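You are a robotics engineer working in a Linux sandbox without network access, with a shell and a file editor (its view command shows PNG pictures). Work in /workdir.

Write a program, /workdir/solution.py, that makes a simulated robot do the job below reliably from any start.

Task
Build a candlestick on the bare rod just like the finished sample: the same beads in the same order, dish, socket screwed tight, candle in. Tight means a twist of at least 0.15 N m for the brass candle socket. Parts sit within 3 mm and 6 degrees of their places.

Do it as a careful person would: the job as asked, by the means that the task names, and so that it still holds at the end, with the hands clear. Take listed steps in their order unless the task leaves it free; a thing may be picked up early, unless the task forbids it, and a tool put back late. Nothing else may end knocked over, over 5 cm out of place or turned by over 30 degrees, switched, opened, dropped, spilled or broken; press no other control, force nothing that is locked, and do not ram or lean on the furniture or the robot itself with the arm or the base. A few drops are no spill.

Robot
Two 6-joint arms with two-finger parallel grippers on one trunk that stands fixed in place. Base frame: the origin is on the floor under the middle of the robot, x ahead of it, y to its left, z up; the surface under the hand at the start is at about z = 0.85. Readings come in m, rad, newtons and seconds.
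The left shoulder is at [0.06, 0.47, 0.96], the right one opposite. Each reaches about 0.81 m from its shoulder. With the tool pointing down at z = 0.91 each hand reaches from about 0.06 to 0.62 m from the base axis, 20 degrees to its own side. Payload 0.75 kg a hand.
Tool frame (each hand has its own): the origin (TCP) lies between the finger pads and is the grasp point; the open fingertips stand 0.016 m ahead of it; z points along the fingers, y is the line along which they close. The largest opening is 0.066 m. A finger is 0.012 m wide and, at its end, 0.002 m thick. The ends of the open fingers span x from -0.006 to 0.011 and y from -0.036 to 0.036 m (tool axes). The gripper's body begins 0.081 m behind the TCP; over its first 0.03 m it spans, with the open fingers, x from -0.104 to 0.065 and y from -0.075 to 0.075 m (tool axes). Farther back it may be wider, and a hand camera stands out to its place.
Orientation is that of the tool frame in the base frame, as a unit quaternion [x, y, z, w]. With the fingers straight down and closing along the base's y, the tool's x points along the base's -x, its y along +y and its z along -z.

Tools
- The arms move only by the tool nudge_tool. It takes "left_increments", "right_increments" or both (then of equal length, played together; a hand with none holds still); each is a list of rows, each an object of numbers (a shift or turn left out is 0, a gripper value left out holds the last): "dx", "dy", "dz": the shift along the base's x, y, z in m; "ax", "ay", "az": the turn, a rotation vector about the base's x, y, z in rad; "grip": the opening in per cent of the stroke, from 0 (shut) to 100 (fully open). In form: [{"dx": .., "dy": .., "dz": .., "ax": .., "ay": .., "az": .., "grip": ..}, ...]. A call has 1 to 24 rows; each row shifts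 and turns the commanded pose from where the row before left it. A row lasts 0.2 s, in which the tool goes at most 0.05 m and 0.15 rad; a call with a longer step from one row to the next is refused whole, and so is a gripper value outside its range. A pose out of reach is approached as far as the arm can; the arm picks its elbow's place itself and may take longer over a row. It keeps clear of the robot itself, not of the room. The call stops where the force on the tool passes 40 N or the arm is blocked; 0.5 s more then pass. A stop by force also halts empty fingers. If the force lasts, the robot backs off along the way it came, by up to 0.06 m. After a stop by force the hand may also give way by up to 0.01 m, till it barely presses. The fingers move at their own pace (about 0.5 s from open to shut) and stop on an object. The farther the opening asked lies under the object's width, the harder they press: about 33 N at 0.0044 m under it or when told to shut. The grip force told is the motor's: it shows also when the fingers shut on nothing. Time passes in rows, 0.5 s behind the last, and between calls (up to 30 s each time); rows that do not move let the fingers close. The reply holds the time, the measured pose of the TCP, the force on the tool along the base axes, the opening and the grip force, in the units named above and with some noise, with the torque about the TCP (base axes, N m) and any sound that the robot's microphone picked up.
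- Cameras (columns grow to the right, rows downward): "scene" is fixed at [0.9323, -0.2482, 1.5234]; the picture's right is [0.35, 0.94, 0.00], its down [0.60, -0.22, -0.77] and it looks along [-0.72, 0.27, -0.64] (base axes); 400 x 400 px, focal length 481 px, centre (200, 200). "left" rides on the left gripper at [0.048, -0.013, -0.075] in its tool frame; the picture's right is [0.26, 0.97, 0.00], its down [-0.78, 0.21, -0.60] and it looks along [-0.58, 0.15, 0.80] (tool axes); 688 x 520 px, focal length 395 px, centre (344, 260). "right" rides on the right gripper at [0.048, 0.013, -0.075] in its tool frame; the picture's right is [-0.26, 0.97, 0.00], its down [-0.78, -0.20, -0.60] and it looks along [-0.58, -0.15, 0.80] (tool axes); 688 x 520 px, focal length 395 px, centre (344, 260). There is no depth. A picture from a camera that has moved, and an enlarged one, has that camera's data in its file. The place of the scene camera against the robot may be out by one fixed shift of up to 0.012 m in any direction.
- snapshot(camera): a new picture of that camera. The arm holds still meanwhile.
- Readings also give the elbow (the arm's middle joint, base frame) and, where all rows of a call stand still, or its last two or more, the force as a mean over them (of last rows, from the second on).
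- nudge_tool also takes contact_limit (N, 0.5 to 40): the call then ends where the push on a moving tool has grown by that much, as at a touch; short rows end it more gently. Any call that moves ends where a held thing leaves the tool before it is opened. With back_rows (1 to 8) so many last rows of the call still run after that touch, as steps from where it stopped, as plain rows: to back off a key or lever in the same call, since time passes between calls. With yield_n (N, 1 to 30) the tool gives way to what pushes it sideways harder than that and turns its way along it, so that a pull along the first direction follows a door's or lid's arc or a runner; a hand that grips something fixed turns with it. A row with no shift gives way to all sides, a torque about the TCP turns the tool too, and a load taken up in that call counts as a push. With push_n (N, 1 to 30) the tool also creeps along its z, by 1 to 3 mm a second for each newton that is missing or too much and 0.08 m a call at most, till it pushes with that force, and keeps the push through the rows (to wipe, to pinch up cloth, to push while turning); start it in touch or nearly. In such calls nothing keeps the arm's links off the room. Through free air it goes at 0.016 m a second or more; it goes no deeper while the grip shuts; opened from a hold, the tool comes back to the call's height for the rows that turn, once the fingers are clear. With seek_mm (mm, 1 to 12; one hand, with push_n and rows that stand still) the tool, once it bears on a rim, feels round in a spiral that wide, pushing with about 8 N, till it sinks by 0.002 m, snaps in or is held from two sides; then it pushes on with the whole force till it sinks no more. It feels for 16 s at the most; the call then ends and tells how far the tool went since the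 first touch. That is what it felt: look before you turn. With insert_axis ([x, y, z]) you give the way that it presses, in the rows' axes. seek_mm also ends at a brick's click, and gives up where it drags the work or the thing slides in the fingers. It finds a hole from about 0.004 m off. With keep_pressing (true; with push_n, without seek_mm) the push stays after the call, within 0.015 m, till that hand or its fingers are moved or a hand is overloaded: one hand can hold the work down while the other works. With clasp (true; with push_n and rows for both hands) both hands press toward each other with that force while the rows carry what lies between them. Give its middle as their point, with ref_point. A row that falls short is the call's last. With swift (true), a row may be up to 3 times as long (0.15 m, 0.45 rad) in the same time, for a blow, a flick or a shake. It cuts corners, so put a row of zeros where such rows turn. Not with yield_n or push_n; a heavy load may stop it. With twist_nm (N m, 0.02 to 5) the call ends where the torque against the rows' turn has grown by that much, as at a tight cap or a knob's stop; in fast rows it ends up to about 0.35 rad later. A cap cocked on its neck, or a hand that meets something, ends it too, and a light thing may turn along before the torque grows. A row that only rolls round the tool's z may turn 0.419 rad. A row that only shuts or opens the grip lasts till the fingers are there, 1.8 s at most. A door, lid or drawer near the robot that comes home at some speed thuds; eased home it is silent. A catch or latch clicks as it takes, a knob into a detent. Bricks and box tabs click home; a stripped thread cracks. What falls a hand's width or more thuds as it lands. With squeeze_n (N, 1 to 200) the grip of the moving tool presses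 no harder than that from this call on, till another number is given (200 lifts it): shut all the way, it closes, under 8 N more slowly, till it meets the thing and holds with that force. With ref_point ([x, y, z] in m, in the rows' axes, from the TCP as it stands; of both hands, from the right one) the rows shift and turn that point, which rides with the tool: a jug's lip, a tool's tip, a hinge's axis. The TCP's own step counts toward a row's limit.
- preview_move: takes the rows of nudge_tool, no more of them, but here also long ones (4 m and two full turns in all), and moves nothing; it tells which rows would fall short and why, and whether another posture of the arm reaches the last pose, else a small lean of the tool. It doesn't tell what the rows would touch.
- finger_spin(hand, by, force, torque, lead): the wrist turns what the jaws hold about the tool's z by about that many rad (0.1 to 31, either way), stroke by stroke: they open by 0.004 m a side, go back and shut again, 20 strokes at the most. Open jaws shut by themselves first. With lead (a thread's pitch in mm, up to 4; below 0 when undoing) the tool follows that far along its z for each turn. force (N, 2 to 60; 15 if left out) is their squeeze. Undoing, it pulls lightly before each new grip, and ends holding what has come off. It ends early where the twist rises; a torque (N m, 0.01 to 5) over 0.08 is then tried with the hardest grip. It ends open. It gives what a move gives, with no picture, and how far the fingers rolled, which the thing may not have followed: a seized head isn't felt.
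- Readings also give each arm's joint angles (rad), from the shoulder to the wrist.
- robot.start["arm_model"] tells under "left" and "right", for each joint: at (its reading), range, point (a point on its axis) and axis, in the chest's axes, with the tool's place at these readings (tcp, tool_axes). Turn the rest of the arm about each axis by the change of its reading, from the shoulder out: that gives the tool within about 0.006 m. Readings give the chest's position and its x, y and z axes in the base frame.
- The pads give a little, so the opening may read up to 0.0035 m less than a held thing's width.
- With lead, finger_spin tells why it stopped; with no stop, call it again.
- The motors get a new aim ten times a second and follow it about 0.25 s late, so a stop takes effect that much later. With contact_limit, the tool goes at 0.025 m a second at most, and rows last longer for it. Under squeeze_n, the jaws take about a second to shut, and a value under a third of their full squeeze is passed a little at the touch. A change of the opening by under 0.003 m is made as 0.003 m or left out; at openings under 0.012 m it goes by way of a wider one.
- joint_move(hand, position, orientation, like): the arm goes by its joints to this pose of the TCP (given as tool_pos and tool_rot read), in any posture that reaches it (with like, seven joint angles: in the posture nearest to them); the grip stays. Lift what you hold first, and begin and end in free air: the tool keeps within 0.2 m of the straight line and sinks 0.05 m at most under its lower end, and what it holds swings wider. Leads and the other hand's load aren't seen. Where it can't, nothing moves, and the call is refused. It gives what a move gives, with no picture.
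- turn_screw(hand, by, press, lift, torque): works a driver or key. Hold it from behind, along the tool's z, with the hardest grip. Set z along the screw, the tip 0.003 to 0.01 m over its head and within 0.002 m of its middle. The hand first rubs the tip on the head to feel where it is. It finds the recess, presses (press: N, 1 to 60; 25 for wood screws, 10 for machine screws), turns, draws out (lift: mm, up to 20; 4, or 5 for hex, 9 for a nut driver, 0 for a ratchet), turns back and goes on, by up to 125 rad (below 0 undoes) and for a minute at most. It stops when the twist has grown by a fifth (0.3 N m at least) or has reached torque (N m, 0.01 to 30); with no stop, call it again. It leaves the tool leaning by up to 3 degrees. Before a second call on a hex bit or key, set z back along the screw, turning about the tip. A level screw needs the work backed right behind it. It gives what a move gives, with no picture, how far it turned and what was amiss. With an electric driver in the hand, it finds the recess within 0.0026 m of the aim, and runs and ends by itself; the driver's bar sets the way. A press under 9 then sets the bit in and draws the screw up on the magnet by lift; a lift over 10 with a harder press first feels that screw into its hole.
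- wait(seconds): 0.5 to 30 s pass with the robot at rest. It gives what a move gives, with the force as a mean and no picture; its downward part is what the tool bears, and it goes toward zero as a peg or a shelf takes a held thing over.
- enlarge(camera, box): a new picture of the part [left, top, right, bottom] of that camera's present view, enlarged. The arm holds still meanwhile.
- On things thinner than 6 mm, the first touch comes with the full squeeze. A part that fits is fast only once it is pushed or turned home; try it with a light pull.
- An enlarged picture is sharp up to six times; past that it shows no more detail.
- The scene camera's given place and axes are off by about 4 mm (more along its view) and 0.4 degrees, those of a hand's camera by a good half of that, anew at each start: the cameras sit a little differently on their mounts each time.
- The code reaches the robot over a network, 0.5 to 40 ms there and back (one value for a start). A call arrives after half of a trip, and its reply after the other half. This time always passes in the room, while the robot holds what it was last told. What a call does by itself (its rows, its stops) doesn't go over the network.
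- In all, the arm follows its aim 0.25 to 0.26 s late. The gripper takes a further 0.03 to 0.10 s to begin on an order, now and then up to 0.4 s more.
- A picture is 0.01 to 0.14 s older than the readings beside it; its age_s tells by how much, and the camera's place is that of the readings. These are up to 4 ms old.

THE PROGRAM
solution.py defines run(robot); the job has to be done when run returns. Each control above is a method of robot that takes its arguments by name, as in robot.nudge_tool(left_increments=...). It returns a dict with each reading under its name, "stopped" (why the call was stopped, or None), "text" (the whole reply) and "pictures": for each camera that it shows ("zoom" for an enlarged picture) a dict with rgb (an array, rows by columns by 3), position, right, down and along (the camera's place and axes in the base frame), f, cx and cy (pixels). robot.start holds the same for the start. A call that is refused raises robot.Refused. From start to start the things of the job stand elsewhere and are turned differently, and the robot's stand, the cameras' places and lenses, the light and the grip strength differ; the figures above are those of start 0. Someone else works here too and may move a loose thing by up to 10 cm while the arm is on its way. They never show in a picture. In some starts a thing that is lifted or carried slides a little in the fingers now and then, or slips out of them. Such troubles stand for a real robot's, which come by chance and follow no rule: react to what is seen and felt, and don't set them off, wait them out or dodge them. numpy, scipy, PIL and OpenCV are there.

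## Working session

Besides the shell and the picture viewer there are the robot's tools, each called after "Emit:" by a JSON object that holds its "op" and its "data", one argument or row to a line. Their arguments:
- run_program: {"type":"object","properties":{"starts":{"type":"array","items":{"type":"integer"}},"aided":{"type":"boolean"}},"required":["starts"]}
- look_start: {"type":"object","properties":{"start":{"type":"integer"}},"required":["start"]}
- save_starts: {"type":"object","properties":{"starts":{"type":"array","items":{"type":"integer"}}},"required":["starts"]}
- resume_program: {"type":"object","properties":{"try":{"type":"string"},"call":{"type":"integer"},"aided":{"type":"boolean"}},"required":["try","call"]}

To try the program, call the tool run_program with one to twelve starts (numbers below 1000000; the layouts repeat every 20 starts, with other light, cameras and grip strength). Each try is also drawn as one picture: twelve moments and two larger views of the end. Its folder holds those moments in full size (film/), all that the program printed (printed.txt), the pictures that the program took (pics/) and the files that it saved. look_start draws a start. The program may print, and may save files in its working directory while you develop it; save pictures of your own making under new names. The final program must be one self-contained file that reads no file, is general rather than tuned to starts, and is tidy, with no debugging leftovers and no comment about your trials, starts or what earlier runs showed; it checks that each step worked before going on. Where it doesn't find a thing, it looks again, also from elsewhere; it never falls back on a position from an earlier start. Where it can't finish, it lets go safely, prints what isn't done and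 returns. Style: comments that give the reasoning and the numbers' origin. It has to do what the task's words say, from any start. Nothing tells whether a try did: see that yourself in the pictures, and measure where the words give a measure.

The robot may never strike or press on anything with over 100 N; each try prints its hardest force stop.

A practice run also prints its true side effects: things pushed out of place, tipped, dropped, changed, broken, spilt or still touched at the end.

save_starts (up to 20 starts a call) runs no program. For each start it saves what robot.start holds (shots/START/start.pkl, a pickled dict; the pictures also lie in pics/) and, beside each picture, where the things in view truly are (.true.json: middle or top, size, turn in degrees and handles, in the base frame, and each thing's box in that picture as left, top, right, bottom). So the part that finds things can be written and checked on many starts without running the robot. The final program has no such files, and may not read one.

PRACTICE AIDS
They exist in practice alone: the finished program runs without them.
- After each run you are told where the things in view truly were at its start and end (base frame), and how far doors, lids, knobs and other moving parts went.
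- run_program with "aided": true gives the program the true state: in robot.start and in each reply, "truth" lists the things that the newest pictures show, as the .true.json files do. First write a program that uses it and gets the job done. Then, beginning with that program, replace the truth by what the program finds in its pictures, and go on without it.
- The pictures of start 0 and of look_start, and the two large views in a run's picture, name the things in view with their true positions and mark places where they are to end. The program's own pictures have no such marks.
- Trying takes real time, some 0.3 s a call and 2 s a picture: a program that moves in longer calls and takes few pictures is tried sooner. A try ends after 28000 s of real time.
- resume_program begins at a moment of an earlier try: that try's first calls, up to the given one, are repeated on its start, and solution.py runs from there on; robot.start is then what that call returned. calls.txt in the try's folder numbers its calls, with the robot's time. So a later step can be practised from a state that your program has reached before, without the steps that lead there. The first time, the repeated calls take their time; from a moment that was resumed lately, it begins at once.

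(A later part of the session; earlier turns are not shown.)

Emit:
{"op": "run_program", "data": {
  "starts": [0,9,13,7,16],
  "aided": true
}}

```text
start 0: the program ran to its end; ended at 691 s after 546 calls; force stops 0; side effects: none; picture: runs/028_start0/film.png
truly, at the start (base frame, m): candlestick foot middle [0.35, 0.022, 0.939], turned -86.0 degrees; teal cone bead middle [0.351, -0.186, 0.86], turned -40.0 degrees; yellow ball bead middle [0.26, 0.008, 0.863], turned 159.0 degrees; purple ring bead middle [0.457, -0.054, 0.857], turned -79.0 degrees; pink drum bead middle [0.312, 0.238, 0.861], turned -4.0 degrees; black disc bead middle [0.275, -0.088, 0.856], turned -93.0 degrees; orange spindle bead middle [0.323, 0.142, 0.86], turned -43.0 degrees; green ball bead middle [0.275, -0.231, 0.863], turned -159.0 degrees; grey drip dish middle [0.441, 0.135, 0.855], turned -88.0 degrees; cream candle middle [0.27, -0.177, 0.89], turned 46.0 degrees; brass candle socket middle [0.375, -0.306, 0.865], turned 119.0 degrees; finished sample candlestick middle [0.405, 0.256, 0.98], turned -83.0 degrees; blue ball bead middle [0.356, -0.08, 0.863], turned -90.0 degrees; clean paper cup middle [0.54, 0.285, 0.892], turned -95.0 degrees; candle block middle [0.438, -0.17, 0.862], turned -90.0 degrees; clean paper cup middle [0.55, 0.19, 0.892], turned -40.0 degrees
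truly, at the end (base frame, m): candlestick foot middle [0.35, 0.022, 0.939], turned -85.0 degrees; teal cone bead middle [0.35, 0.022, 0.884], turned -68.0 degrees; yellow ball bead middle [0.35, 0.022, 0.907], turned 145.0 degrees; purple ring bead middle [0.457, -0.054, 0.857], turned -79.0 degrees; pink drum bead middle [0.35, 0.021, 0.93], turned -80.0 degrees; black disc bead middle [0.275, -0.088, 0.856], turned -93.0 degrees; orange spindle bead middle [0.323, 0.142, 0.86], turned -43.0 degrees; green ball bead middle [0.349, 0.021, 0.954], turned 162.0 degrees; grey drip dish middle [0.441, 0.135, 0.855], turned -88.0 degrees; cream candle middle [0.35, 0.022, 1.076], turned -150.0 degrees; brass candle socket middle [0.35, 0.022, 1.039], turned 78.0 degrees; finished sample candlestick middle [0.405, 0.256, 0.98], turned -83.0 degrees; candle block middle [0.438, -0.17, 0.862], turned -90.0 degrees; blue ball bead middle [0.356, -0.08, 0.863], turned -90.0 degrees; clean paper cup middle [0.54, 0.285, 0.892], turned -95.0 degrees; scale tare button middle [0.544, -0.235, 0.869], slid to -0.0 (shut 0.0, open 0.002)
truly, parts that move: scale tare button slides from 0 (shut) to 2 (open) mm: -0 at the start, -0 to -0 on the way, -0 at the end

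start 9: the program ran to its end; ended at 414 s after 354 calls; force stops 0; side effects: none; picture: runs/028_start9/film.png
truly, at the start (base frame, m): candlestick foot middle [0.303, 0.098, 0.939], turned 9.0 degrees; teal cone bead middle [0.36, -0.174, 0.86], turned -18.0 degrees; yellow ball bead middle [0.298, 0.207, 0.863], turned -8.0 degrees; purple ring bead middle [0.421, -0.015, 0.857], turned -65.0 degrees; pink drum bead middle [0.29, 0.326, 0.861], turned 28.0 degrees; black disc bead middle [0.278, -0.003, 0.856], turned -86.0 degrees; orange spindle bead middle [0.361, 0.201, 0.86], turned -97.0 degrees; green ball bead middle [0.278, -0.139, 0.863], turned -131.0 degrees; grey drip dish middle [0.438, 0.2, 0.855], turned -93.0 degrees; cream candle middle [0.277, -0.277, 0.89], turned 55.0 degrees; brass candle socket middle [0.334, -0.105, 0.865], turned -121.0 degrees; finished sample candlestick middle [0.405, 0.301, 0.98], turned -86.0 degrees; steel plate middle [0.583, -0.453, 0.864], turned -90.0 degrees; steel plate middle [0.583, -0.452, 0.86], turned -90.0 degrees; clean paper cup middle [0.54, 0.335, 0.892], turned -95.0 degrees; clean paper cup middle [0.55, 0.24, 0.892], turned -40.0 degrees
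truly, at the end (base frame, m): candlestick foot middle [0.303, 0.098, 0.939], turned 9.0 degrees; teal cone bead middle [0.303, 0.097, 0.884], turned -57.0 degrees; yellow ball bead middle [0.303, 0.098, 0.907], turned -34.0 degrees; purple ring bead middle [0.421, -0.015, 0.857], turned -65.0 degrees; pink drum bead middle [0.303, 0.098, 0.93], turned -14.0 degrees; black disc bead middle [0.278, -0.003, 0.856], turned -86.0 degrees; orange spindle bead middle [0.361, 0.201, 0.86], turned -97.0 degrees; green ball bead middle [0.303, 0.098, 0.954], turned -119.0 degrees; grey drip dish middle [0.438, 0.2, 0.855], turned -93.0 degrees; cream candle middle [0.335, -0.079, 0.861], turned -3.0 degrees; brass candle socket middle [0.303, 0.098, 1.039], turned 54.0 degrees; finished sample candlestick middle [0.405, 0.301, 0.98], turned -86.0 degrees; clean paper cup middle [0.54, 0.335, 0.892], turned -95.0 degrees; candle block middle [0.438, -0.12, 0.862], turned -90.0 degrees; clean paper cup middle [0.55, 0.24, 0.892], turned -40.0 degrees
truly, parts that move: scale tare button slides from 0 (shut) to 2 (open) mm: -0 at the start, -0 to -0 on the way, -0 at the end
Stopped: no hand can bring the candle to the rod. Not done: candle.

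start 13: the program ran to its end; ended at 578 s after 489 calls; force stops 0; side effects: none; picture: runs/028_start13/film.png
truly, at the start (base frame, m): candlestick foot middle [0.318, -0.067, 0.939], turned -21.0 degrees; teal cone bead middle [0.291, -0.279, 0.86], turned -17.0 degrees; yellow ball bead middle [0.304, 0.15, 0.863], turned 85.0 degrees; purple ring bead middle [0.444, -0.139, 0.857], turned -80.0 degrees; pink drum bead middle [0.282, 0.061, 0.861], turned 72.0 degrees; black disc bead middle [0.269, -0.18, 0.856], turned -85.0 degrees; orange spindle bead middle [0.352, 0.042, 0.86], turned -88.0 degrees; green ball bead middle [0.414, -0.363, 0.863], turned 61.0 degrees; grey drip dish middle [0.444, 0.014, 0.855], turned -88.0 degrees; cream candle middle [0.256, -0.374, 0.89], turned -108.0 degrees; brass candle socket middle [0.378, -0.297, 0.865], turned 139.0 degrees; blue ball bead middle [0.356, -0.18, 0.863], turned -90.0 degrees; finished sample candlestick middle [0.416, 0.147, 0.98], turned -79.0 degrees; candle block middle [0.438, -0.27, 0.862], turned -90.0 degrees; red ring bead middle [0.452, -0.07, 0.857], turned -90.0 degrees; clean paper cup middle [0.55, -0.1, 0.892], turned -80.0 degrees
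truly, at the end (base frame, m): candlestick foot middle [0.318, -0.067, 0.939], turned -22.0 degrees; teal cone bead middle [0.318, -0.067, 0.884], turned 69.0 degrees; yellow ball bead middle [0.319, -0.067, 0.907], turned 95.0 degrees; purple ring bead middle [0.444, -0.139, 0.857], turned -80.0 degrees; pink drum bead middle [0.318, -0.066, 0.93], turned -123.0 degrees; black disc bead middle [0.269, -0.18, 0.856], turned -85.0 degrees; orange spindle bead middle [0.352, 0.042, 0.86], turned -88.0 degrees; green ball bead middle [0.318, -0.067, 0.954], turned 173.0 degrees; grey drip dish middle [0.444, 0.014, 0.855], turned -88.0 degrees; cream candle middle [0.318, -0.066, 1.076], turned -82.0 degrees; brass candle socket middle [0.318, -0.067, 1.039], turned 22.0 degrees; blue ball bead middle [0.356, -0.18, 0.863], turned -90.0 degrees; candle block middle [0.438, -0.27, 0.862], turned -90.0 degrees; finished sample candlestick middle [0.416, 0.147, 0.98], turned -79.0 degrees; scale tare button middle [0.544, -0.335, 0.869], slid to -0.0 (shut 0.0, open 0.002)
truly, parts that move: scale tare button slides from 0 (shut) to 2 (open) mm: -0 at the start, -0 to -0 on the way, -0 at the end

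start 7: the program ran to its end; ended at 627 s after 521 calls; force stops 0; side effects: none; picture: runs/028_start7/film.png
truly, at the start (base frame, m): candlestick foot middle [0.406, -0.045, 0.939], turned -94.0 degrees; teal cone bead middle [0.357, -0.311, 0.86], turned -25.0 degrees; yellow ball bead middle [0.399, 0.051, 0.863], turned 32.0 degrees; purple ring bead middle [0.473, -0.158, 0.857], turned -100.0 degrees; pink drum bead middle [0.503, 0.06, 0.861], turned -13.0 degrees; black disc bead middle [0.35, -0.189, 0.856], turned -88.0 degrees; orange spindle bead middle [0.303, -0.109, 0.86], turned 108.0 degrees; green ball bead middle [0.504, -0.342, 0.863], turned -44.0 degrees; grey drip dish middle [0.306, 0.162, 0.854], turned 88.0 degrees; cream candle middle [0.454, -0.429, 0.89], turned -119.0 degrees; brass candle socket middle [0.329, -0.458, 0.865], turned -165.0 degrees; blue ball bead middle [0.406, -0.18, 0.863], turned -90.0 degrees; finished sample candlestick middle [0.45, 0.166, 0.98], turned -76.0 degrees; candle block middle [0.488, -0.27, 0.862], turned -90.0 degrees; red ring bead middle [0.502, -0.07, 0.857], turned -90.0 degrees; scale tare button middle [0.594, -0.335, 0.869], slid to -0.0 (shut 0.0, open 0.002)
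truly, at the end (base frame, m): candlestick foot middle [0.406, -0.045, 0.939], turned -94.0 degrees; teal cone bead middle [0.406, -0.045, 0.884], turned -29.0 degrees; yellow ball bead middle [0.405, -0.045, 0.907], turned 132.0 degrees; purple ring bead middle [0.473, -0.158, 0.857], turned -100.0 degrees; pink drum bead middle [0.406, -0.044, 0.93], turned -78.0 degrees; black disc bead middle [0.35, -0.189, 0.856], turned -88.0 degrees; orange spindle bead middle [0.303, -0.109, 0.86], turned 108.0 degrees; green ball bead middle [0.406, -0.044, 0.954], turned 52.0 degrees; grey drip dish middle [0.306, 0.162, 0.854], turned 88.0 degrees; cream candle middle [0.454, -0.429, 0.89], turned -119.0 degrees; brass candle socket middle [0.401, -0.042, 1.02], turned -143.0 degrees; finished sample candlestick middle [0.45, 0.166, 0.98], turned -76.0 degrees; blue ball bead middle [0.406, -0.18, 0.863], turned -90.0 degrees; candle block middle [0.488, -0.27, 0.862], turned -90.0 degrees
truly, parts that move: scale tare button slides from 0 (shut) to 2 (open) mm: -0 at the start, -0 to -0 on the way, -0 at the end
Stopped: it isn't where it was. Not done: socket, candle.

start 16: the program ran to its end; ended at 696 s after 515 calls; force stops 3, the hardest at 50 N; side effects: clean cup was pushed out of place; clean cup was pushed out of place; picture: runs/028_start16/film.png
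truly, at the start (base frame, m): candlestick foot middle [0.375, -0.027, 0.939], turned -97.0 degrees; teal cone bead middle [0.43, -0.305, 0.86], turned 54.0 degrees; yellow ball bead middle [0.309, 0.089, 0.863], turned -88.0 degrees; purple ring bead middle [0.496, -0.099, 0.857], turned -5.0 degrees; pink drum bead middle [0.31, 0.205, 0.861], turned 89.0 degrees; black disc bead middle [0.331, -0.137, 0.856], turned 73.0 degrees; orange spindle bead middle [0.404, 0.083, 0.86], turned -84.0 degrees; green ball bead middle [0.332, -0.318, 0.863], turned -110.0 degrees; grey drip dish middle [0.479, 0.054, 0.855], turned -97.0 degrees; cream candle middle [0.456, -0.405, 0.89], turned -156.0 degrees; brass candle socket middle [0.353, -0.232, 0.865], turned -45.0 degrees; finished sample candlestick middle [0.409, 0.193, 0.98], turned -97.0 degrees; blue ball bead middle [0.406, -0.13, 0.863], turned -90.0 degrees; red ring bead middle [0.502, -0.02, 0.857], turned -90.0 degrees; candle block middle [0.488, -0.22, 0.862], turned -90.0 degrees; clean paper cup middle [0.6, 0.14, 0.892], turned -40.0 degrees
truly, at the end (base frame, m): candlestick foot middle [0.375, -0.027, 0.939], turned -96.0 degrees; teal cone bead middle [0.375, -0.027, 0.884], turned 120.0 degrees; yellow ball bead middle [0.375, -0.027, 0.907], turned -74.0 degrees; purple ring bead middle [0.496, -0.099, 0.857], turned -5.0 degrees; pink drum bead middle [0.375, -0.027, 0.93], turned 28.0 degrees; black disc bead middle [0.331, -0.137, 0.856], turned 73.0 degrees; orange spindle bead middle [0.404, 0.083, 0.86], turned -84.0 degrees; green ball bead middle [0.375, -0.027, 0.954], turned -52.0 degrees; grey drip dish middle [0.479, 0.054, 0.854], turned -97.0 degrees; cream candle middle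 [0.456, -0.405, 0.89], turned -156.0 degrees; brass candle socket middle [0.524, 0.161, 0.864], turned -161.0 degrees; finished sample candlestick middle [0.409, 0.193, 0.98], turned -97.0 degrees; blue ball bead middle [0.406, -0.13, 0.863], turned -90.0 degrees; candle block middle [0.488, -0.22, 0.862], turned -90.0 degrees
truly, parts that move: scale tare button slides from 0 (shut) to 2 (open) mm: -0 at the start, -0 to -0 on the way, -0 at the end
Stopped: no hand can bring the socket to the rod. Not done: socket, candle.
```

```bash
cd /workdir; ls; ls runs | tail -20; for s in 16 7 9; do echo "== $s"; grep -E "DROP|SETBACK|DONE|relay|no way|^pick|Error" runs/028_start$s/log.txt | cut -c1-220; done
```

```text
__pycache__
dev
pics
runs
shots
solution.py
src
start0
024_start9
025_start18
025_start4
025_start6
025_start9
026_start1
026_start12
026_start15
026_start18
026_start3
026_start4
027_start0
027_start13
027_start5
027_start9
028_start0
028_start13
028_start16
028_start7
028_start9
== 16
pick teal right yaw -0.19 tilt 0.45 [ 431.9 -305.9  860. ] (array([-1.4,  0.5,  0. ]), np.float64(0.99)) 1 miss 1.08
DONE teal 101 127.1
pick yellow right yaw 0.85 tilt 0.60 [309.7  88.4 863.1] (array([ 0.6,  0.6, -0.1]), np.float64(0.96)) 2 miss 1.12
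DROP yellow [0.412, -0.247, 0.865] 41
SETBACK put_on ('yellow',) dropped 121
relay yellow [325. 125. 863.]
pick yellow right yaw -0.16 tilt -0.12 [ 413.7 -247.5  865.3] (array([0., 0., 0.]), np.float64(0.92)) 1 miss 1.12
DROP set down yellow [325. 125. 863.] [0.326, 0.126, 0.863] 0
pick yellow right yaw 1.15 tilt 0.60 [327.3 126.3 863. ] (array([ 0.3,  0.2, -0. ]), np.float64(0.94)) 2 miss 1.19
DONE yellow 203 253.0
pick pink left yaw -0.06 tilt 0.60 [310.7 205.3 860.5] (array([ 0.1, -0.2, -0. ]), np.float64(0.98)) 1 miss 0.48
DONE pink 242 302.1
pick green right yaw 1.25 tilt 0.60 [ 333.8 -319.1  863. ] (array([-0.2,  0.8, -0. ]), np.float64(1.0)) 6 miss 1.22
DROP green [0.416, -0.296, 0.863] 0
SETBACK put_on ('green',) dropped 263
pick green right yaw -0.30 tilt 0.60 [ 418.4 -296.3  863. ] (array([ 0.1, -0.1, -0. ]), np.float64(1.0)) 1 miss 1.2
DONE green 306 382.0
pick socket right yaw 1.43 tilt 0.60 [ 354.6 -232.4  864.9] (array([-0.3,  0.1,  0.1]), np.float64(0.7)) 4 miss 1.27
DROP socket [0.357, -0.247, 0.866] 53
SETBACK put_on ('socket',) dropped 327
pick socket right yaw 1.39 tilt 0.60 [ 355.5 -248.5  865. ] (array([ 2.8,  0.9, -0. ]), np.float64(0.55)) 5 miss 1.3
SETBACK put_on ('socket',) the thread doesn't take 367
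SETBACK put_on ('socket',) it has fallen off 430
relay socket [325.  125.  863.8]
pick socket left yaw -1.39 tilt 0.57 [529.7 162.2 863.7] (array([0., 0., 0.]), np.float64(0.99)) 3 miss 0.46
SETBACK put_on ('socket',) stopped in row 6 (left hand): the force on the tool passed its limit at 45 N (the readings are from after the stop); the commanded pose is now the measured one 443
relay socket [325.  125.  863.8]
pick socket left yaw -1.40 tilt 0.57 [529.9 162.3 863.7] (array([0., 0., 0.]), np.float64(1.0)) 5 miss 0.47
SETBACK put_on ('socket',) stopped in row 2 (left hand): the force on the tool passed its limit at 40 N (the readings are from after the stop); the commanded pose is now the measured one 457
relay socket [325.  125.  863.8]
pick socket left yaw -1.40 tilt 0.57 [529.9 162.5 863.7] (array([0., 0., 0.]), np.float64(0.98)) 4 miss 0.47
SETBACK put_on ('socket',) something is in the hand's way 481
relay socket [325.  125.  863.8]
pick socket left yaw -1.40 tilt 0.57 [530.  162.3 863.7] (array([0., 0., 0.]), np.float64(1.0)) 5 miss 0.47
SETBACK put_on ('socket',) something is in the hand's way 501
relay socket [325.  125.  863.8]
pick socket left yaw -1.40 tilt 0.57 [530.  162.3 863.7] (array([-4.7, -1. , -0. ]), np.float64(0.98)) 3 miss 0.48
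SETBACK put_on ('socket',) it isn't where it was 508
    self.relay(kind)
  File "solution.py", line 1722, in relay
== 7
pick teal right yaw 1.23 tilt 0.60 [ 359.2 -313.1  859.9] (array([-1.1,  0.4,  0.1]), np.float64(1.0)) 8 miss 1.83
DONE teal 101 123.8
pick yellow left yaw -0.44 tilt 0.60 [399.5  49.  863.1] (array([ 1.6, -0.4, -0.1]), np.float64(0.93)) 3 miss 0.5
DROP yellow [0.343, 0.042, 0.863] 180
SETBACK put_on ('yellow',) dropped 122
pick yellow right yaw 0.61 tilt 0.60 [344.9  40.1 863.1] (array([ 0.4, -0.6, -0.1]), np.float64(0.77)) 2 miss 1.76
DONE yellow 169 209.4
pick pink left yaw 0.15 tilt 0.60 [503.7  58.5 860.5] (array([ 0.5,  0.2, -0. ]), np.float64(0.97)) 1 miss 0.57
DONE pink 213 268.4
pick green right yaw -0.92 tilt 0.45 [ 504.5 -342.5  863. ] (array([-2.1, -0.4, -0. ]), np.float64(0.98)) 1 miss 1.86
DROP green [0.374, -0.275, 0.865] 61
SETBACK put_on ('green',) dropped 235
relay green [350.  75. 863.]
pick green right yaw 1.32 tilt -0.48 [ 373.2 -278.   865.5] (array([0., 0., 0.]), np.float64(1.0)) 4 miss 1.67
DROP set down green [350.  75. 863.] [0.35, 0.076, 0.863] 0
pick green right yaw 0.78 tilt 0.60 [350.9  75.1 863. ] (array([ 0.5,  0.5, -0. ]), np.float64(0.99)) 2 miss 1.65
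SETBACK put_on ('green',) stopped in row 5 (right hand): the held thing left the tool; the commanded pose is now the measured one 284
pick green right yaw 0.79 tilt 0.60 [347.8  75.6 863. ] (array([-0.1, -0. ,  0. ]), np.float64(1.0)) 1 miss 1.6
DONE green 332 406.6
pick socket right yaw -0.56 tilt 0.60 [ 328.9 -459.   865. ] (array([-0. ,  0.1,  0. ]), np.float64(0.81)) 1 miss 1.58
DROP socket [0.493, -0.343, 0.864] 87
SETBACK put_on ('socket',) dropped 352
pick socket right yaw 3.15 tilt -0.32 [ 498.8 -343.9  863.8] (array([-5.3, -0.7, -0. ]), np.float64(0.55)) 1 miss 1.58
SETBACK put_on ('socket',) it isn't where it was 364
pick socket right yaw 3.13 tilt -0.32 [ 498.8 -343.8  863.8] (array([-5.6, -1. , -0. ]), np.float64(0.71)) 1 miss 1.58
SETBACK put_on ('socket',) it isn't where it was 373
pick socket right yaw 3.14 tilt -0.32 [ 498.8 -343.8  863.8] (array([-5.2, -0.8, -0. ]), np.float64(0.71)) 1 miss 1.58
SETBACK put_on ('socket',) it isn't where it was 382
pick socket right yaw 3.14 tilt -0.32 [ 498.5 -344.9  863.7] (array([0., 0., 0.]), np.float64(0.71)) 1 miss 1.58
SETBACK put_on ('socket',) it has fallen off 428
pick socket right yaw 1.84 tilt 0.60 [232.2  26.8 865. ] False 0 miss 1.58
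SETBACK put_on ('socket',) it isn't where it was 435
pick socket right yaw 2.61 tilt -0.47 [232.1  25.7 863.8] False 0 miss 1.58
SETBACK put_on ('socket',) it isn't where it was 448
relay socket [ 325.  -275.   863.8]
pick socket right yaw -0.47 tilt 0.33 [ 638.2 -388.5  863.8] False 0 miss 1.58
SETBACK put_on ('socket',) it isn't where it was 470
relay socket [ 325.  -275.   863.8]
pick socket right yaw -0.46 tilt 0.33 [ 637.7 -386.   863.8] False 0 miss 1.58
SETBACK put_on ('socket',) it isn't where it was 493
relay socket [ 325.  -275.   863.8]
pick socket right yaw -0.45 tilt 0.33 [ 638.6 -385.4  863.8] False 0 miss 1.58
SETBACK put_on ('socket',) it isn't where it was 515
== 9
pick teal right yaw 1.84 tilt 0.60 [ 353.9 -171.5  860. ] (array([-0.2,  0.4, -0. ]), np.float64(0.92)) 6 miss 0.53
DONE teal 103 126.6
pick yellow left yaw -0.10 tilt 0.60 [290.5 209.5 863. ] (array([ 1. , -1.2, -0. ]), np.float64(0.77)) 3 miss 1.13
DONE yellow 141 173.6
pick pink left yaw 0.18 tilt 0.60 [281.6 327.9 860.5] (array([-0.2,  0.1,  0. ]), np.float64(0.97)) 1 miss 1.16
DONE pink 182 221.6
pick green left yaw -0.94 tilt 0.60 [ 271.6 -136.8  863.1] (array([ 1. , -0.6, -0.1]), np.float64(0.97)) 2 miss 1.3
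DONE green 215 261.8
pick socket left yaw -1.13 tilt 0.60 [ 328.1 -103.2  864.9] (array([-0.4,  0.9,  0.1]), np.float64(1.0)) 2 miss 1.24
DROP socket [0.313, -0.099, 0.864] 87
SETBACK put_on ('socket',) dropped 240
pick socket right yaw -0.85 tilt -0.47 [306.6 -97.3 863.7] (array([0., 0., 0.]), np.float64(0.93)) 1 miss 0.53
SETBACK put_on ('socket',) the candlestick isn't where it was 272
SETBACK put_on ('socket',) the candlestick isn't where it was 282
SETBACK put_on ('socket',) the candlestick isn't where it was 292
SETBACK put_on ('socket',) there is no room to put it down 296
DONE socket 321 365.1
pick candle right yaw 1.35 tilt 0.70 [ 270.9 -275.3  889.8] (array([ 0.6,  0.9, -0.5]), np.float64(0.88)) 6 miss 0.6
DROP candle [0.335, -0.079, 0.861] 90
SETBACK put_on ('candle',) dropped 341
    self.relay(kind)
  File "solution.py", line 1722, in relay
```

```bash
cd /workdir; wc -l src/*.py dev/*.py; cat dev/mk.sh; cat src/p1_parts.py
```

```text
   134 src/p1_parts.py
   283 src/p2_vision.py
   379 src/p3_arm.py
   147 src/p4_plan.py
   458 src/p5_room.py
   771 src/p6_job.py
    13 src/p7_run.py
    16 dev/a1.py
    22 dev/a2.py
    27 dev/a3.py
    17 dev/a4.py
    15 dev/a5.py
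    16 dev/a6.py
     9 dev/a7.py
    16 dev/ang.py
    49 dev/base.py
    36 dev/c1.py
    24 dev/c10.py
    31 dev/c2.py
    43 dev/c3.py
    29 dev/c4.py
    49 dev/c5.py
    28 dev/c6.py
     8 dev/c7.py
     9 dev/c8.py
     6 dev/c9.py
    10 dev/ck.py
    28 dev/col.py
    22 dev/collect.py
    13 dev/d1.py
     6 dev/d2.py
    11 dev/d3.py
    15 dev/d4.py
    13 dev/d5.py
    49 dev/dv.py
    25 dev/e1.py
    27 dev/e10.py
    31 dev/e11.py
    36 dev/e12.py
    48 dev/e13.py
    26 dev/e14.py
     9 dev/e15.py
     9 dev/e16.py
    62 dev/e17.py
    27 dev/e18.py
    19 dev/e2.py
    21 dev/e3.py
    15 dev/e4.py
    39 dev/e5.py
    15 dev/e6.py
     6 dev/e7.py
    22 dev/e8.py
    23 dev/e9.py
     9 dev/f1.py
    10 dev/f2.py
    12 dev/f3.py
     4 dev/f4.py
    34 dev/f5.py
    16 dev/f6.py
    22 dev/fake.py
    20 dev/g1.py
    15 dev/j1.py
    19 dev/j2.py
    26 dev/j3.py
    17 dev/j4.py
    16 dev/j5.py
    20 dev/j6.py
    45 dev/j7.py
    22 dev/jumps.py
    10 dev/k1.py
    28 dev/kin.py
    27 dev/l1.py
     6 dev/last.py
    15 dev/log.py
    19 dev/lst.py
    11 dev/mont.py
    37 dev/p1.py
    24 dev/p2.py
    39 dev/rec.py
    40 dev/replay.py
    21 dev/s1.py
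    38 dev/s2.py
    12 dev/s3.py
    15 dev/slips.py
    30 dev/t1.py
    18 dev/t2.py
  3959 total
#!/bin/bash
cd /workdir; cat src/p*.py dev/log.py dev/rec.py "$@" > solution.py; python3 -m py_compile solution.py
import contextlib
import itertools

import cv2
import numpy as np
from scipy.optimize import least_squares
from scipy.spatial.transform import Rotation

MM = 0.001
UP = np.array([0.0, 0.0, 1.0])
TABLE = 0.85                    # the surface's height, from the robot's description
HANDS = ("left", "right")


class Setback(Exception):
    """A step didn't work out; it is to be tried anew after a fresh look."""


class Lost(Setback):
    """The candlestick isn't where it was last seen."""


class GiveUp(Exception):
    """The job can't be finished."""


# ----------------------------------------------------------------------------------------
# The parts: all are solids of revolution. Sizes in mm, measured in close-up pictures.
# ----------------------------------------------------------------------------------------

class Shape:
    """A convex solid of revolution whose origin is the middle of its axis."""

    def __init__(self, profile, rings=(), grip=None):
        profile = np.array(profile, float) * MM
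        self.height = profile[:, 1].max()
        self.radius = profile[:, 0].max()
        self.profile = profile - [0, self.height / 2]
        # Sharp circles inside the outline: radius, height, face (1 top, -1 bottom, 0 side), is a hole.
        self.rings = [(r * MM, z * MM - self.height / 2, face, hole) for r, z, face, hole in rings]
        # Height over its bottom at which the fingers take it.
        self.grip = self.height / 2 if grip is None else grip * MM
        self.reversible = np.allclose(self.profile[::-1] * [1, -1], self.profile)

    def rest(self, axis):
        """The height of its middle when it lies on the table with this axis."""
        return TABLE + np.max(self.profile @ [flat(axis), -axis[2]])


def rounded(radius, height, bulge, reach=90.0):
    """Profile whose side is an elliptic arc that stands out by `bulge`."""
    a = np.radians(np.linspace(-reach, reach, 17))
    return np.c_[radius - bulge * (1 - np.cos(a)), height / 2 * (1 + np.sin(a) / np.sin(a[-1]))]


def bead(profile, grip=None):
    top = max(z for _, z in profile)
    return Shape(profile, [(3.6, top, 1, True), (3.6, 0, -1, True)], grip)


BALL = bead(rounded(15.5, 26, 14.7, 60.4))
RING = bead(rounded(24.45, 15, 6.9, 85))
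SHAPES = {
    "teal": bead([(24.2, 0), (24.95, 0.7), (24.95, 8.9), (12.9, 20)], grip=4.5),
    "yellow": BALL, "green": BALL, "blue": BALL,
    "purple": RING, "red": RING,
    "pink": bead([(15.9, 0), (16.9, 1), (16.9, 20), (15.9, 21)]),
    "black": bead([(22.3, 0), (23.4, 1.1), (23.4, 10.9), (22.3, 12)]),
    "orange": bead([(11.9, 0), (22, 5.9), (22, 14.1), (11.9, 20)]),
    "dish": Shape([(27.4, 0), (27.85, 0.5), (27.85, 8.2)], [(3.5, 3, 1, False), (24.3, 8.2, 1, False)]),
    "socket": Shape([(8.5, 0), (13.55, 6.2), (13.75, 30)],
                    [(10.9, 28.8, 1, True), (13.75, 30, 0, False), (13.55, 6.2, 0, False)], grip=18),
    "candle": Shape([(8.2, 0), (10.45, 2.3), (10.45, 68), (7.8, 76.3), (2.5, 80)], grip=40),
    "foot": Shape([(51.5, 0), (51.9, 2), (51.9, 14.9), (50.5, 17), (30, 22), (10, 24)]),
    "cup": Shape([(26, 0), (38.5, 83)]),
    "block": Shape([(30, 0), (30, 24)]),
}
BEADS = ("teal", "green", "blue", "purple", "red", "pink", "orange", "yellow", "black")
GREY = ("black", "foot")

# Colour of each kind once the table is balanced to white: ranges of hue (degrees),
# saturation and brightness, as they appear in sun and shade.
COLOURS = {
    "teal": ((160, 190), (0.22, 1), (0.12, 2)),
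    "yellow": ((37, 56), (0.42, 1), (0.45, 2)),
    "green": ((90, 135), (0.2, 1), (0.12, 2)),
    "blue": ((212, 238), (0.28, 1), (0.15, 2)),
    "purple": ((248, 285), (0.18, 1), (0.15, 2)),
    "red": ((-6, 8), (0.35, 1), (0.25, 2)),
    "pink": ((-38, -11), (0.18, 1), (0.3, 2)),
    "orange": ((10, 23.5), (0.45, 1), (0.45, 2)),
    "black": (None, (0, 0.14), (0.1, 0.52)),
    "dish": ((185, 250), (0.04, 0.2), (0.2, 0.9)),
    "foot": (None, (0, 0.28), (0.2, 0.85)),
    "socket": ((30, 50), (0.55, 1), (0.12, 2)),
    "rod": ((30, 52), (0.45, 1), (0.15, 2)),
    "candle": ((33, 62), (0.09, 0.33), (0.45, 2)),
    "cup": ((22, 34), (0.3, 0.8), (0.15, 0.95)),
    "block": ((28, 38), (0.33, 0.55), (0.35, 1.0)),
}


def grid(xs, ys, zs):
    return np.array(list(itertools.product(xs, ys, zs)), float)


def unit(v):
    v = np.asarray(v, float)
    return v / np.maximum(np.linalg.norm(v, axis=-1, keepdims=True), 1e-12)


def turn(rotvec):
    return Rotation.from_rotvec(rotvec).as_matrix()


def rotvec(R):
    return Rotation.from_matrix(R).as_rotvec()


def across(axis):
    """Two unit vectors at right angles to the axis and to each other."""
    e = unit(np.cross(axis, [1, 0, 0] if abs(axis[0]) < 0.9 else [0, 1, 0]))
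    return e, np.cross(axis, e)


def angle(a, b):
    return float(np.arccos(np.clip(unit(a) @ unit(b), -1, 1)))


def flat(v):
    """Length of a vector's horizontal part."""
    return float(np.hypot(v[0], v[1]))
```

```bash
cd /workdir; cat src/p2_vision.py
```

```text
# ----------------------------------------------------------------------------------------
# Seeing: colour tells what a thing is, its outline fitted to the edges tells where it is.
# ----------------------------------------------------------------------------------------

def white_of(rgb):
    """The table's colour in a picture: the brightest fifth of its unsaturated pixels."""
    rgb = rgb.astype(np.float32)
    low, high = rgb.min(2), rgb.max(2)
    plain = (high - low < 0.2 * high) & (high < 253)
    return np.median(rgb[plain & (low >= np.percentile(low[plain], 80))], axis=0)


def within(x, low, high, soft):
    """1 inside a range, falling to 0 over `soft` across each of its ends."""
    return np.clip(np.minimum(x - low, high - x) / soft + 0.5, 0, 1)


def pick(image, pixels):
    """An image's values at fractional pixels (an array of n x m x 2)."""
    pixels = np.asarray(pixels, np.float32)
    return cv2.remap(image, pixels[..., 0], pixels[..., 1], cv2.INTER_LINEAR,
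                     borderMode=cv2.BORDER_CONSTANT, borderValue=0)


class View:
    """A picture with its camera; R has the picture's right, down and along as columns."""

    def __init__(self, picture, camera, read):
        self.camera, self.read = camera, read
        self.t, self.R = camera.camera_pose(*read)
        self.f, self.centre = picture["f"], np.array([picture["cx"], picture["cy"]]) - 0.5
        # The colour cast stays, but each picture has its own exposure. Only a picture that is
        # nearly all table is dimmed, and by under a third, so a darker "white" isn't the table.
        balanced = picture["rgb"] / camera.white
        level = max(0.7, np.percentile(balanced[::3, ::3].min(axis=2), 90))
        self.rgb = cv2.GaussianBlur((balanced / level).astype(np.float32), (0, 0), 0.7)
        self.size = np.array(self.rgb.shape[1::-1])
        self.hsv = cv2.cvtColor(self.rgb, cv2.COLOR_RGB2HSV)
        # Edges are sought in brightness and two colour differences. Colour weighs more,
        # since shadows make edges in brightness alone.
        self.tone = cv2.transform(self.rgb, np.float32([[.33, .33, .33], [1.3, -1.3, 0], [0, 1.3, -1.3]]))
        self.free = np.ones(self.rgb.shape[:2], np.float32)     # 0 where the view is blocked
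        self.likeness = {}
        self.keep()

    def keep(self):
        """What is marked as blocked so far stays so."""
        self.kept = self.free.copy()

    def clear(self):
        self.free[:] = self.kept

    def project(self, points):
        local = (np.asarray(points) - self.t) @ self.R
        return self.centre + self.f * local[..., :2] / np.maximum(local[..., 2:], 0.003)

    def depth(self, point):
        return (point - self.t) @ self.R[:, 2]

    def ray(self, pixel):
        return unit(self.R @ np.r_[(np.asarray(pixel) - self.centre) / self.f, 1])

    def shows(self, point, margin=0.0):
        u = self.project(point)
        return self.depth(point) > 0.02 and bool(np.all((u > margin) & (u < self.size - margin)))

    def block(self, points, margin=0):
        """Marks the convex body spanned by these points as standing in the way."""
        if self.depth(points).min() < 0.005:
            return
        hull = cv2.convexHull(np.clip(self.project(points), -9000, 9000).astype(np.int32))
        cv2.fillConvexPoly(self.free, hull, 0)
        if margin:
            cv2.polylines(self.free, [hull], True, 0, int(2 * margin) + 1)

    def like(self, kind):
        """How well each pixel's colour suits a kind of thing, from 0 to 1."""
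        if kind not in self.likeness:
            hue, sat, val = COLOURS[kind]
            h, s, v = cv2.split(self.hsv)
            p = within(s, sat[0] or -1, sat[1] + (sat[1] == 1), 0.02 + 0.15 * sat[0])
            p *= within(v, *val, 0.08)
            if hue:
                off = (h - np.mean(hue) + 180) % 360 - 180
                p *= within(np.abs(off), -99, np.ptp(hue) / 2, 2 + 0.1 * np.ptp(hue))
            self.likeness[kind] = p.astype(np.float32)
        return self.likeness[kind]


def circles(profile, centre, axis, count=72):
    """Points on the circles (radius, height) around an axis: circles x count x 3."""
    e, g = across(axis)
    a = np.linspace(0, 2 * np.pi, count, endpoint=False)[:, None]
    profile = np.asarray(profile)
    return centre + profile[:, 1, None, None] * axis + profile[:, 0, None, None] * (np.cos(a) * e + np.sin(a) * g)


def border(view, points, count):
    """Evenly spaced points on the outline of a convex body, and its normals in the picture."""
    u = view.project(points)
    order = cv2.convexHull(u.astype(np.float32), returnPoints=False)[:, 0]
    order = np.r_[order, order[0]]
    sides = np.diff(u[order], axis=0)
    length = np.r_[0, np.cumsum(np.linalg.norm(sides, axis=1))]
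    at = (np.arange(count) + 0.5) / count * length[-1]
    i = np.searchsorted(length, at) - 1
    part = ((at - length[i]) / (length[i + 1] - length[i]))[:, None]
    return points[order[i]] * (1 - part) + points[order[i + 1]] * part, unit(sides[i][:, ::-1] * [1, -1])


OUTLINE, HOLE, CREASE = 0, 1, 2


def model_edges(view, shape, centre, axis, inner):
    """Where a shape should show edges: points in space, normals in the picture, sorts."""
    parts = [border(view, circles(shape.profile, centre, axis).reshape(-1, 3), 110) + (OUTLINE,)]
    for r, z, face, hole in shape.rings if inner else ():
        ring, eye = circles([(r, z)], centre, axis)[0], unit(view.t - centre - z * axis)
        points, normals = border(view, ring, 24 if r < 0.005 else 48)
        if face == 0:                   # on the side: its nearer part shows
            shown = unit(points - centre - z * axis) @ unit(eye - axis * (eye @ axis)) > 0.3
            parts.append((points[shown], normals[shown], CREASE))
        elif face * eye @ axis > 0.15:  # seen from under 9 degrees, a circle is too flat to be told
            parts.append((points, normals, HOLE if hole else CREASE))
    return (np.vstack([p[0] for p in parts]), np.vstack([p[1] for p in parts]),
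            np.concatenate([np.full(len(p[0]), p[2]) for p in parts]))


def find_edges(view, kind, pixels, normals, sorts, reach):
    """For each model point: the offset to the best edge along its normal, and its merit."""
    step = max(0.7, reach / 16)
    n = int(np.ceil(reach / step)) + 5
    t = np.arange(-n, n + 1) * step
    line = pixels[:, None] + t[:, None] * normals[:, None]
    side = normals[:, None, ::-1] * [1.2, -1.2] * step
    tone = (pick(view.tone, line - side) + pick(view.tone, line) + pick(view.tone, line + side)) / 3
    slope = np.gradient(tone, axis=1)
    rise = np.linalg.norm(slope, axis=2) / (0.25 + np.minimum(tone[..., 0], 0.6))
    colour, free = pick(view.like(kind), line), pick(view.free, line)
    k = np.arange(5, 2 * n - 4)
    inside = (colour[:, k - 3] + colour[:, k - 4] + colour[:, k - 5]) / 3
    outside = (colour[:, k + 3] + colour[:, k + 4] + colour[:, k + 5]) / 3
    brighter = slope[:, k, 0] > 0
    outline = (0.15 + 0.85 * inside) * (np.where(brighter, 1, 0.3) if kind in GREY else 1 - 0.75 * outside)
    if kind == "socket":                # at a glancing angle brass mirrors whatever is near
        outline = np.maximum(outline, 0.7)
    hole = brighter * within(tone[:, k - 3, 0], -1, 0.3, 0.25)
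    suits = np.select([sorts[:, None] == OUTLINE, sorts[:, None] == HOLE], [outline, hole], 0.6)
    peak = (rise[:, k] >= rise[:, k - 1]) & (rise[:, k] > rise[:, k + 1])
    clear = np.minimum(free[:, k - 3], free[:, k + 3]) > 0.99
    merit = rise[:, k] ** 2 / (rise[:, k] ** 2 + 0.03 ** 2) * rise[:, k] ** 0.25 * 1.5 * suits * peak * clear
    best = np.argmax(merit * np.exp(-1.5 * (t[k] / reach) ** 2), axis=1)
    rows = np.arange(len(best))
    a, b, c = (rise[rows, k[best] + d] for d in (-1, 0, 1))
    offset = t[k[best]] + step * np.clip(0.5 * (a - c) / np.minimum(a - 2 * b + c, -1e-9), -0.5, 0.5)
    return offset, np.minimum(merit[rows, best], 1), clear[:, len(k) // 2]


def edge_slopes(view, points, normals, pivot):
    """How far each edge moves along its normal (px) as the body shifts and turns."""
    local = (points - view.t) @ view.R
    pull = np.c_[normals, -np.sum(normals * local[:, :2], 1) / local[:, 2]] * view.f / local[:, 2:]
    pull = pull @ view.R.T
    return np.c_[pull, np.cross(points - pivot, pull)]


class Fit:
    """A thing's pose as fitted in one view, and how well the picture bears it out."""

    def __init__(self, centre, axis, doubt, support, seen, hole):
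        self.centre, self.axis = centre, axis
        self.doubt = doubt                  # the covariance of its shift and turn, 6 x 6
        self.support = support              # share of the visible outline that has its edge
        self.seen = seen                    # share of the outline that isn't hidden
        self.hole = hole                    # share of the hole's rim that has its edge (1 if hidden)


def fit_edges(view, kind, edges_at, centre, axis, spread, reach):
    """Moves a model till its edges lie on the picture's, in ever narrower searches.

    `spread` is how far the first guess may be off (3 shifts, 3 turns), `reach` the first
    search's width in pixels.
    """
    prior = np.diag(1 / np.asarray(spread, float) ** 2)
    moved = np.zeros(6)
    reaches = [r for r in reach * 0.6 ** np.arange(12) if r > 3.5]
    for reach in reaches[:1] + reaches + [3.5, 3, 3]:
        points, normals, sorts = edges_at(centre, axis, reach)
        offset, merit, seen = find_edges(view, kind, view.project(points), normals, sorts, reach)
        slopes = edge_slopes(view, points, normals, centre)
        change = np.zeros(6)
        for width in np.array([1, 0.5, 0.3, 0.22, 0.22]) * reach:
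            # Neighbouring points err together, so each counts as good to 2 px at best.
            weight = merit / (1 + ((offset - slopes @ change) / width) ** 2) ** 2 / max(2, reach / 3) ** 2
            information = slopes.T @ (slopes * weight[:, None])
            change = np.linalg.solve(information + prior, slopes.T @ (weight * offset) - prior @ moved)
        moved += change
        centre, axis = centre + change[:3], turn(change[3:]) @ axis
    hit = (np.abs(offset - slopes @ change) < 1.6) & (merit > 0.04)
    outline, hole = seen & (sorts == OUTLINE), seen & (sorts == HOLE)
    # What the edges can't tell: the model's size is good to 0.7 %, its shape to 0.1 mm and 5 mrad.
    doubt = np.linalg.inv(information + prior) + np.diag([1e-4 ** 2] * 3 + [0.005 ** 2] * 3)
    doubt[:3, :3] += 0.007 ** 2 * np.outer(centre - view.t, centre - view.t)
    return Fit(centre, axis, doubt, np.sum(hit & outline) / max(outline.sum(), 8),
               outline.sum() / np.sum(sorts == OUTLINE), 1 - np.sum(~hit & hole) / max(hole.sum(), 8))


def fit_part(view, kind, centre, axis=UP, shift=0.01, lean=0.002, reach=0.006):
    """Fits a part near a guessed pose; `shift`, `lean` and `reach` tell how far off that may be."""
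    shape = SHAPES[kind]
    scale = view.f / max(view.depth(centre), 0.03)

    def edges_at(c, a, width):
        return model_edges(view, shape, c, a, inner=width < 0.004 * scale or width < 4)

    spread = np.r_[np.broadcast_to(shift, 3), np.broadcast_to(lean, 3)]
    return fit_edges(view, kind, edges_at, centre, axis, spread, reach * scale)


def match(view, kind, centres, axis=UP, blur=2):
    """How a part suits at each place: its colour inside the outline and just outside, and the
    share of the outline that lies on a contrast within `blur` pixels."""
    shape = SHAPES[kind]
    rays = unit(centres - view.t)
    e = unit(np.cross(rays, axis + [1e-6, 0, 0]))
    a = np.linspace(0, 2 * np.pi, 24, endpoint=False)[:, None]
    ways = np.cos(a) * e[:, None] + np.sin(a) * np.cross(rays, e)[:, None]
    along = ways @ axis
    sideways = ways - along[..., None] * axis
    # The body's farthest point in each of these directions lies on its outline. On a straight
    # side that is an end of it, so the side's middle is taken where it is nearly as far.
    extent = np.linalg.norm(sideways, axis=2)[..., None] * shape.profile[:, 0] + along[..., None] * shape.profile[:, 1]
    farthest = extent > extent.max(axis=2, keepdims=True) - 0.0001
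    r, z = (farthest @ shape.profile / farthest.sum(axis=2, keepdims=True)).transpose(2, 0, 1)
    edge = r[..., None] * unit(sideways) + z[..., None] * axis

    def mean(values, u):
        """Over the points that aren't hidden; more than half hidden counts against it."""
        free = pick(view.free, u)
        return (values * free).sum(axis=1) / np.maximum(free.sum(axis=1), 0.5 * free.shape[1])

    inner, outer, rim = (view.project(centres[:, None] + offsets)
                         for offsets in (np.hstack([0.8 * edge, 0.45 * edge]), edge + 0.005 * ways, edge))
    tone, step = cv2.blur(view.tone, (blur | 1, blur | 1)), 0.8 * blur * unit(outer - rim)
    rise = pick(tone, rim + step) - pick(tone, rim - step)
    size = np.sum(rise ** 2, axis=2) * (rise[..., 0] > 0 if kind in GREY else 1)
    like = view.like(kind)
    return mean(pick(like, inner), inner), mean(pick(like, outer), outer), mean(size / (size + 0.01), rim)


def candidates(view, kind, allowed, count=3, axis=UP):
    """The places on the table that look most like this part, with their scores."""
    shape = SHAPES[kind]
    stride = int(np.clip(view.f / (view.t[2] - TABLE) * 0.0012, 1, 6))
    coloured = cv2.blur(view.like(kind) * view.free, (4 * stride + 1,) * 2) + (kind == "foot")
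    rows, columns = np.nonzero(coloured[::stride, ::stride] > 0.15)
    rays = np.c_[(np.c_[columns, rows] * stride - view.centre) / view.f, np.ones(len(rows))] @ view.R.T
    rays = rays[rays[:, 2] < -0.1]
    centres = view.t + rays * ((shape.rest(axis) - view.t[2]) / rays[:, 2:])
    centres = centres[allowed(centres)]
    centres = centres[::len(centres) // 20000 + 1]
    if not len(centres):
        return []
    inside, outside, contrast = match(view, kind, centres, axis, max(2, stride))
    # A grey thing's shadow has its colour, so there the outline has to tell.
    colour = np.minimum(1, 2 * inside) if kind in GREY else np.clip(inside - 0.7 * outside, 0, 1)
    return peaks(centres, colour * contrast ** (2 if kind in GREY else 0.5), 1.5 * shape.radius, 0.1, count)


def peaks(places, scores, apart, least, count):
    """The best places that lie some way apart, with their scores."""
    found, scores = [], scores.copy()
    while len(found) < count and scores.max() > least:
        best = np.argmax(scores)
        found.append((places[best], float(scores[best])))
        scores[np.linalg.norm(places - places[best], axis=1) < apart] = 0
    return found


def fuse(values, doubts):
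    """The mean of some measurements, each weighted by the inverse of its covariance."""
    weights = np.linalg.inv(doubts)
    return np.linalg.solve(weights.sum(axis=0), np.einsum("nij,nj->i", weights, values))
```

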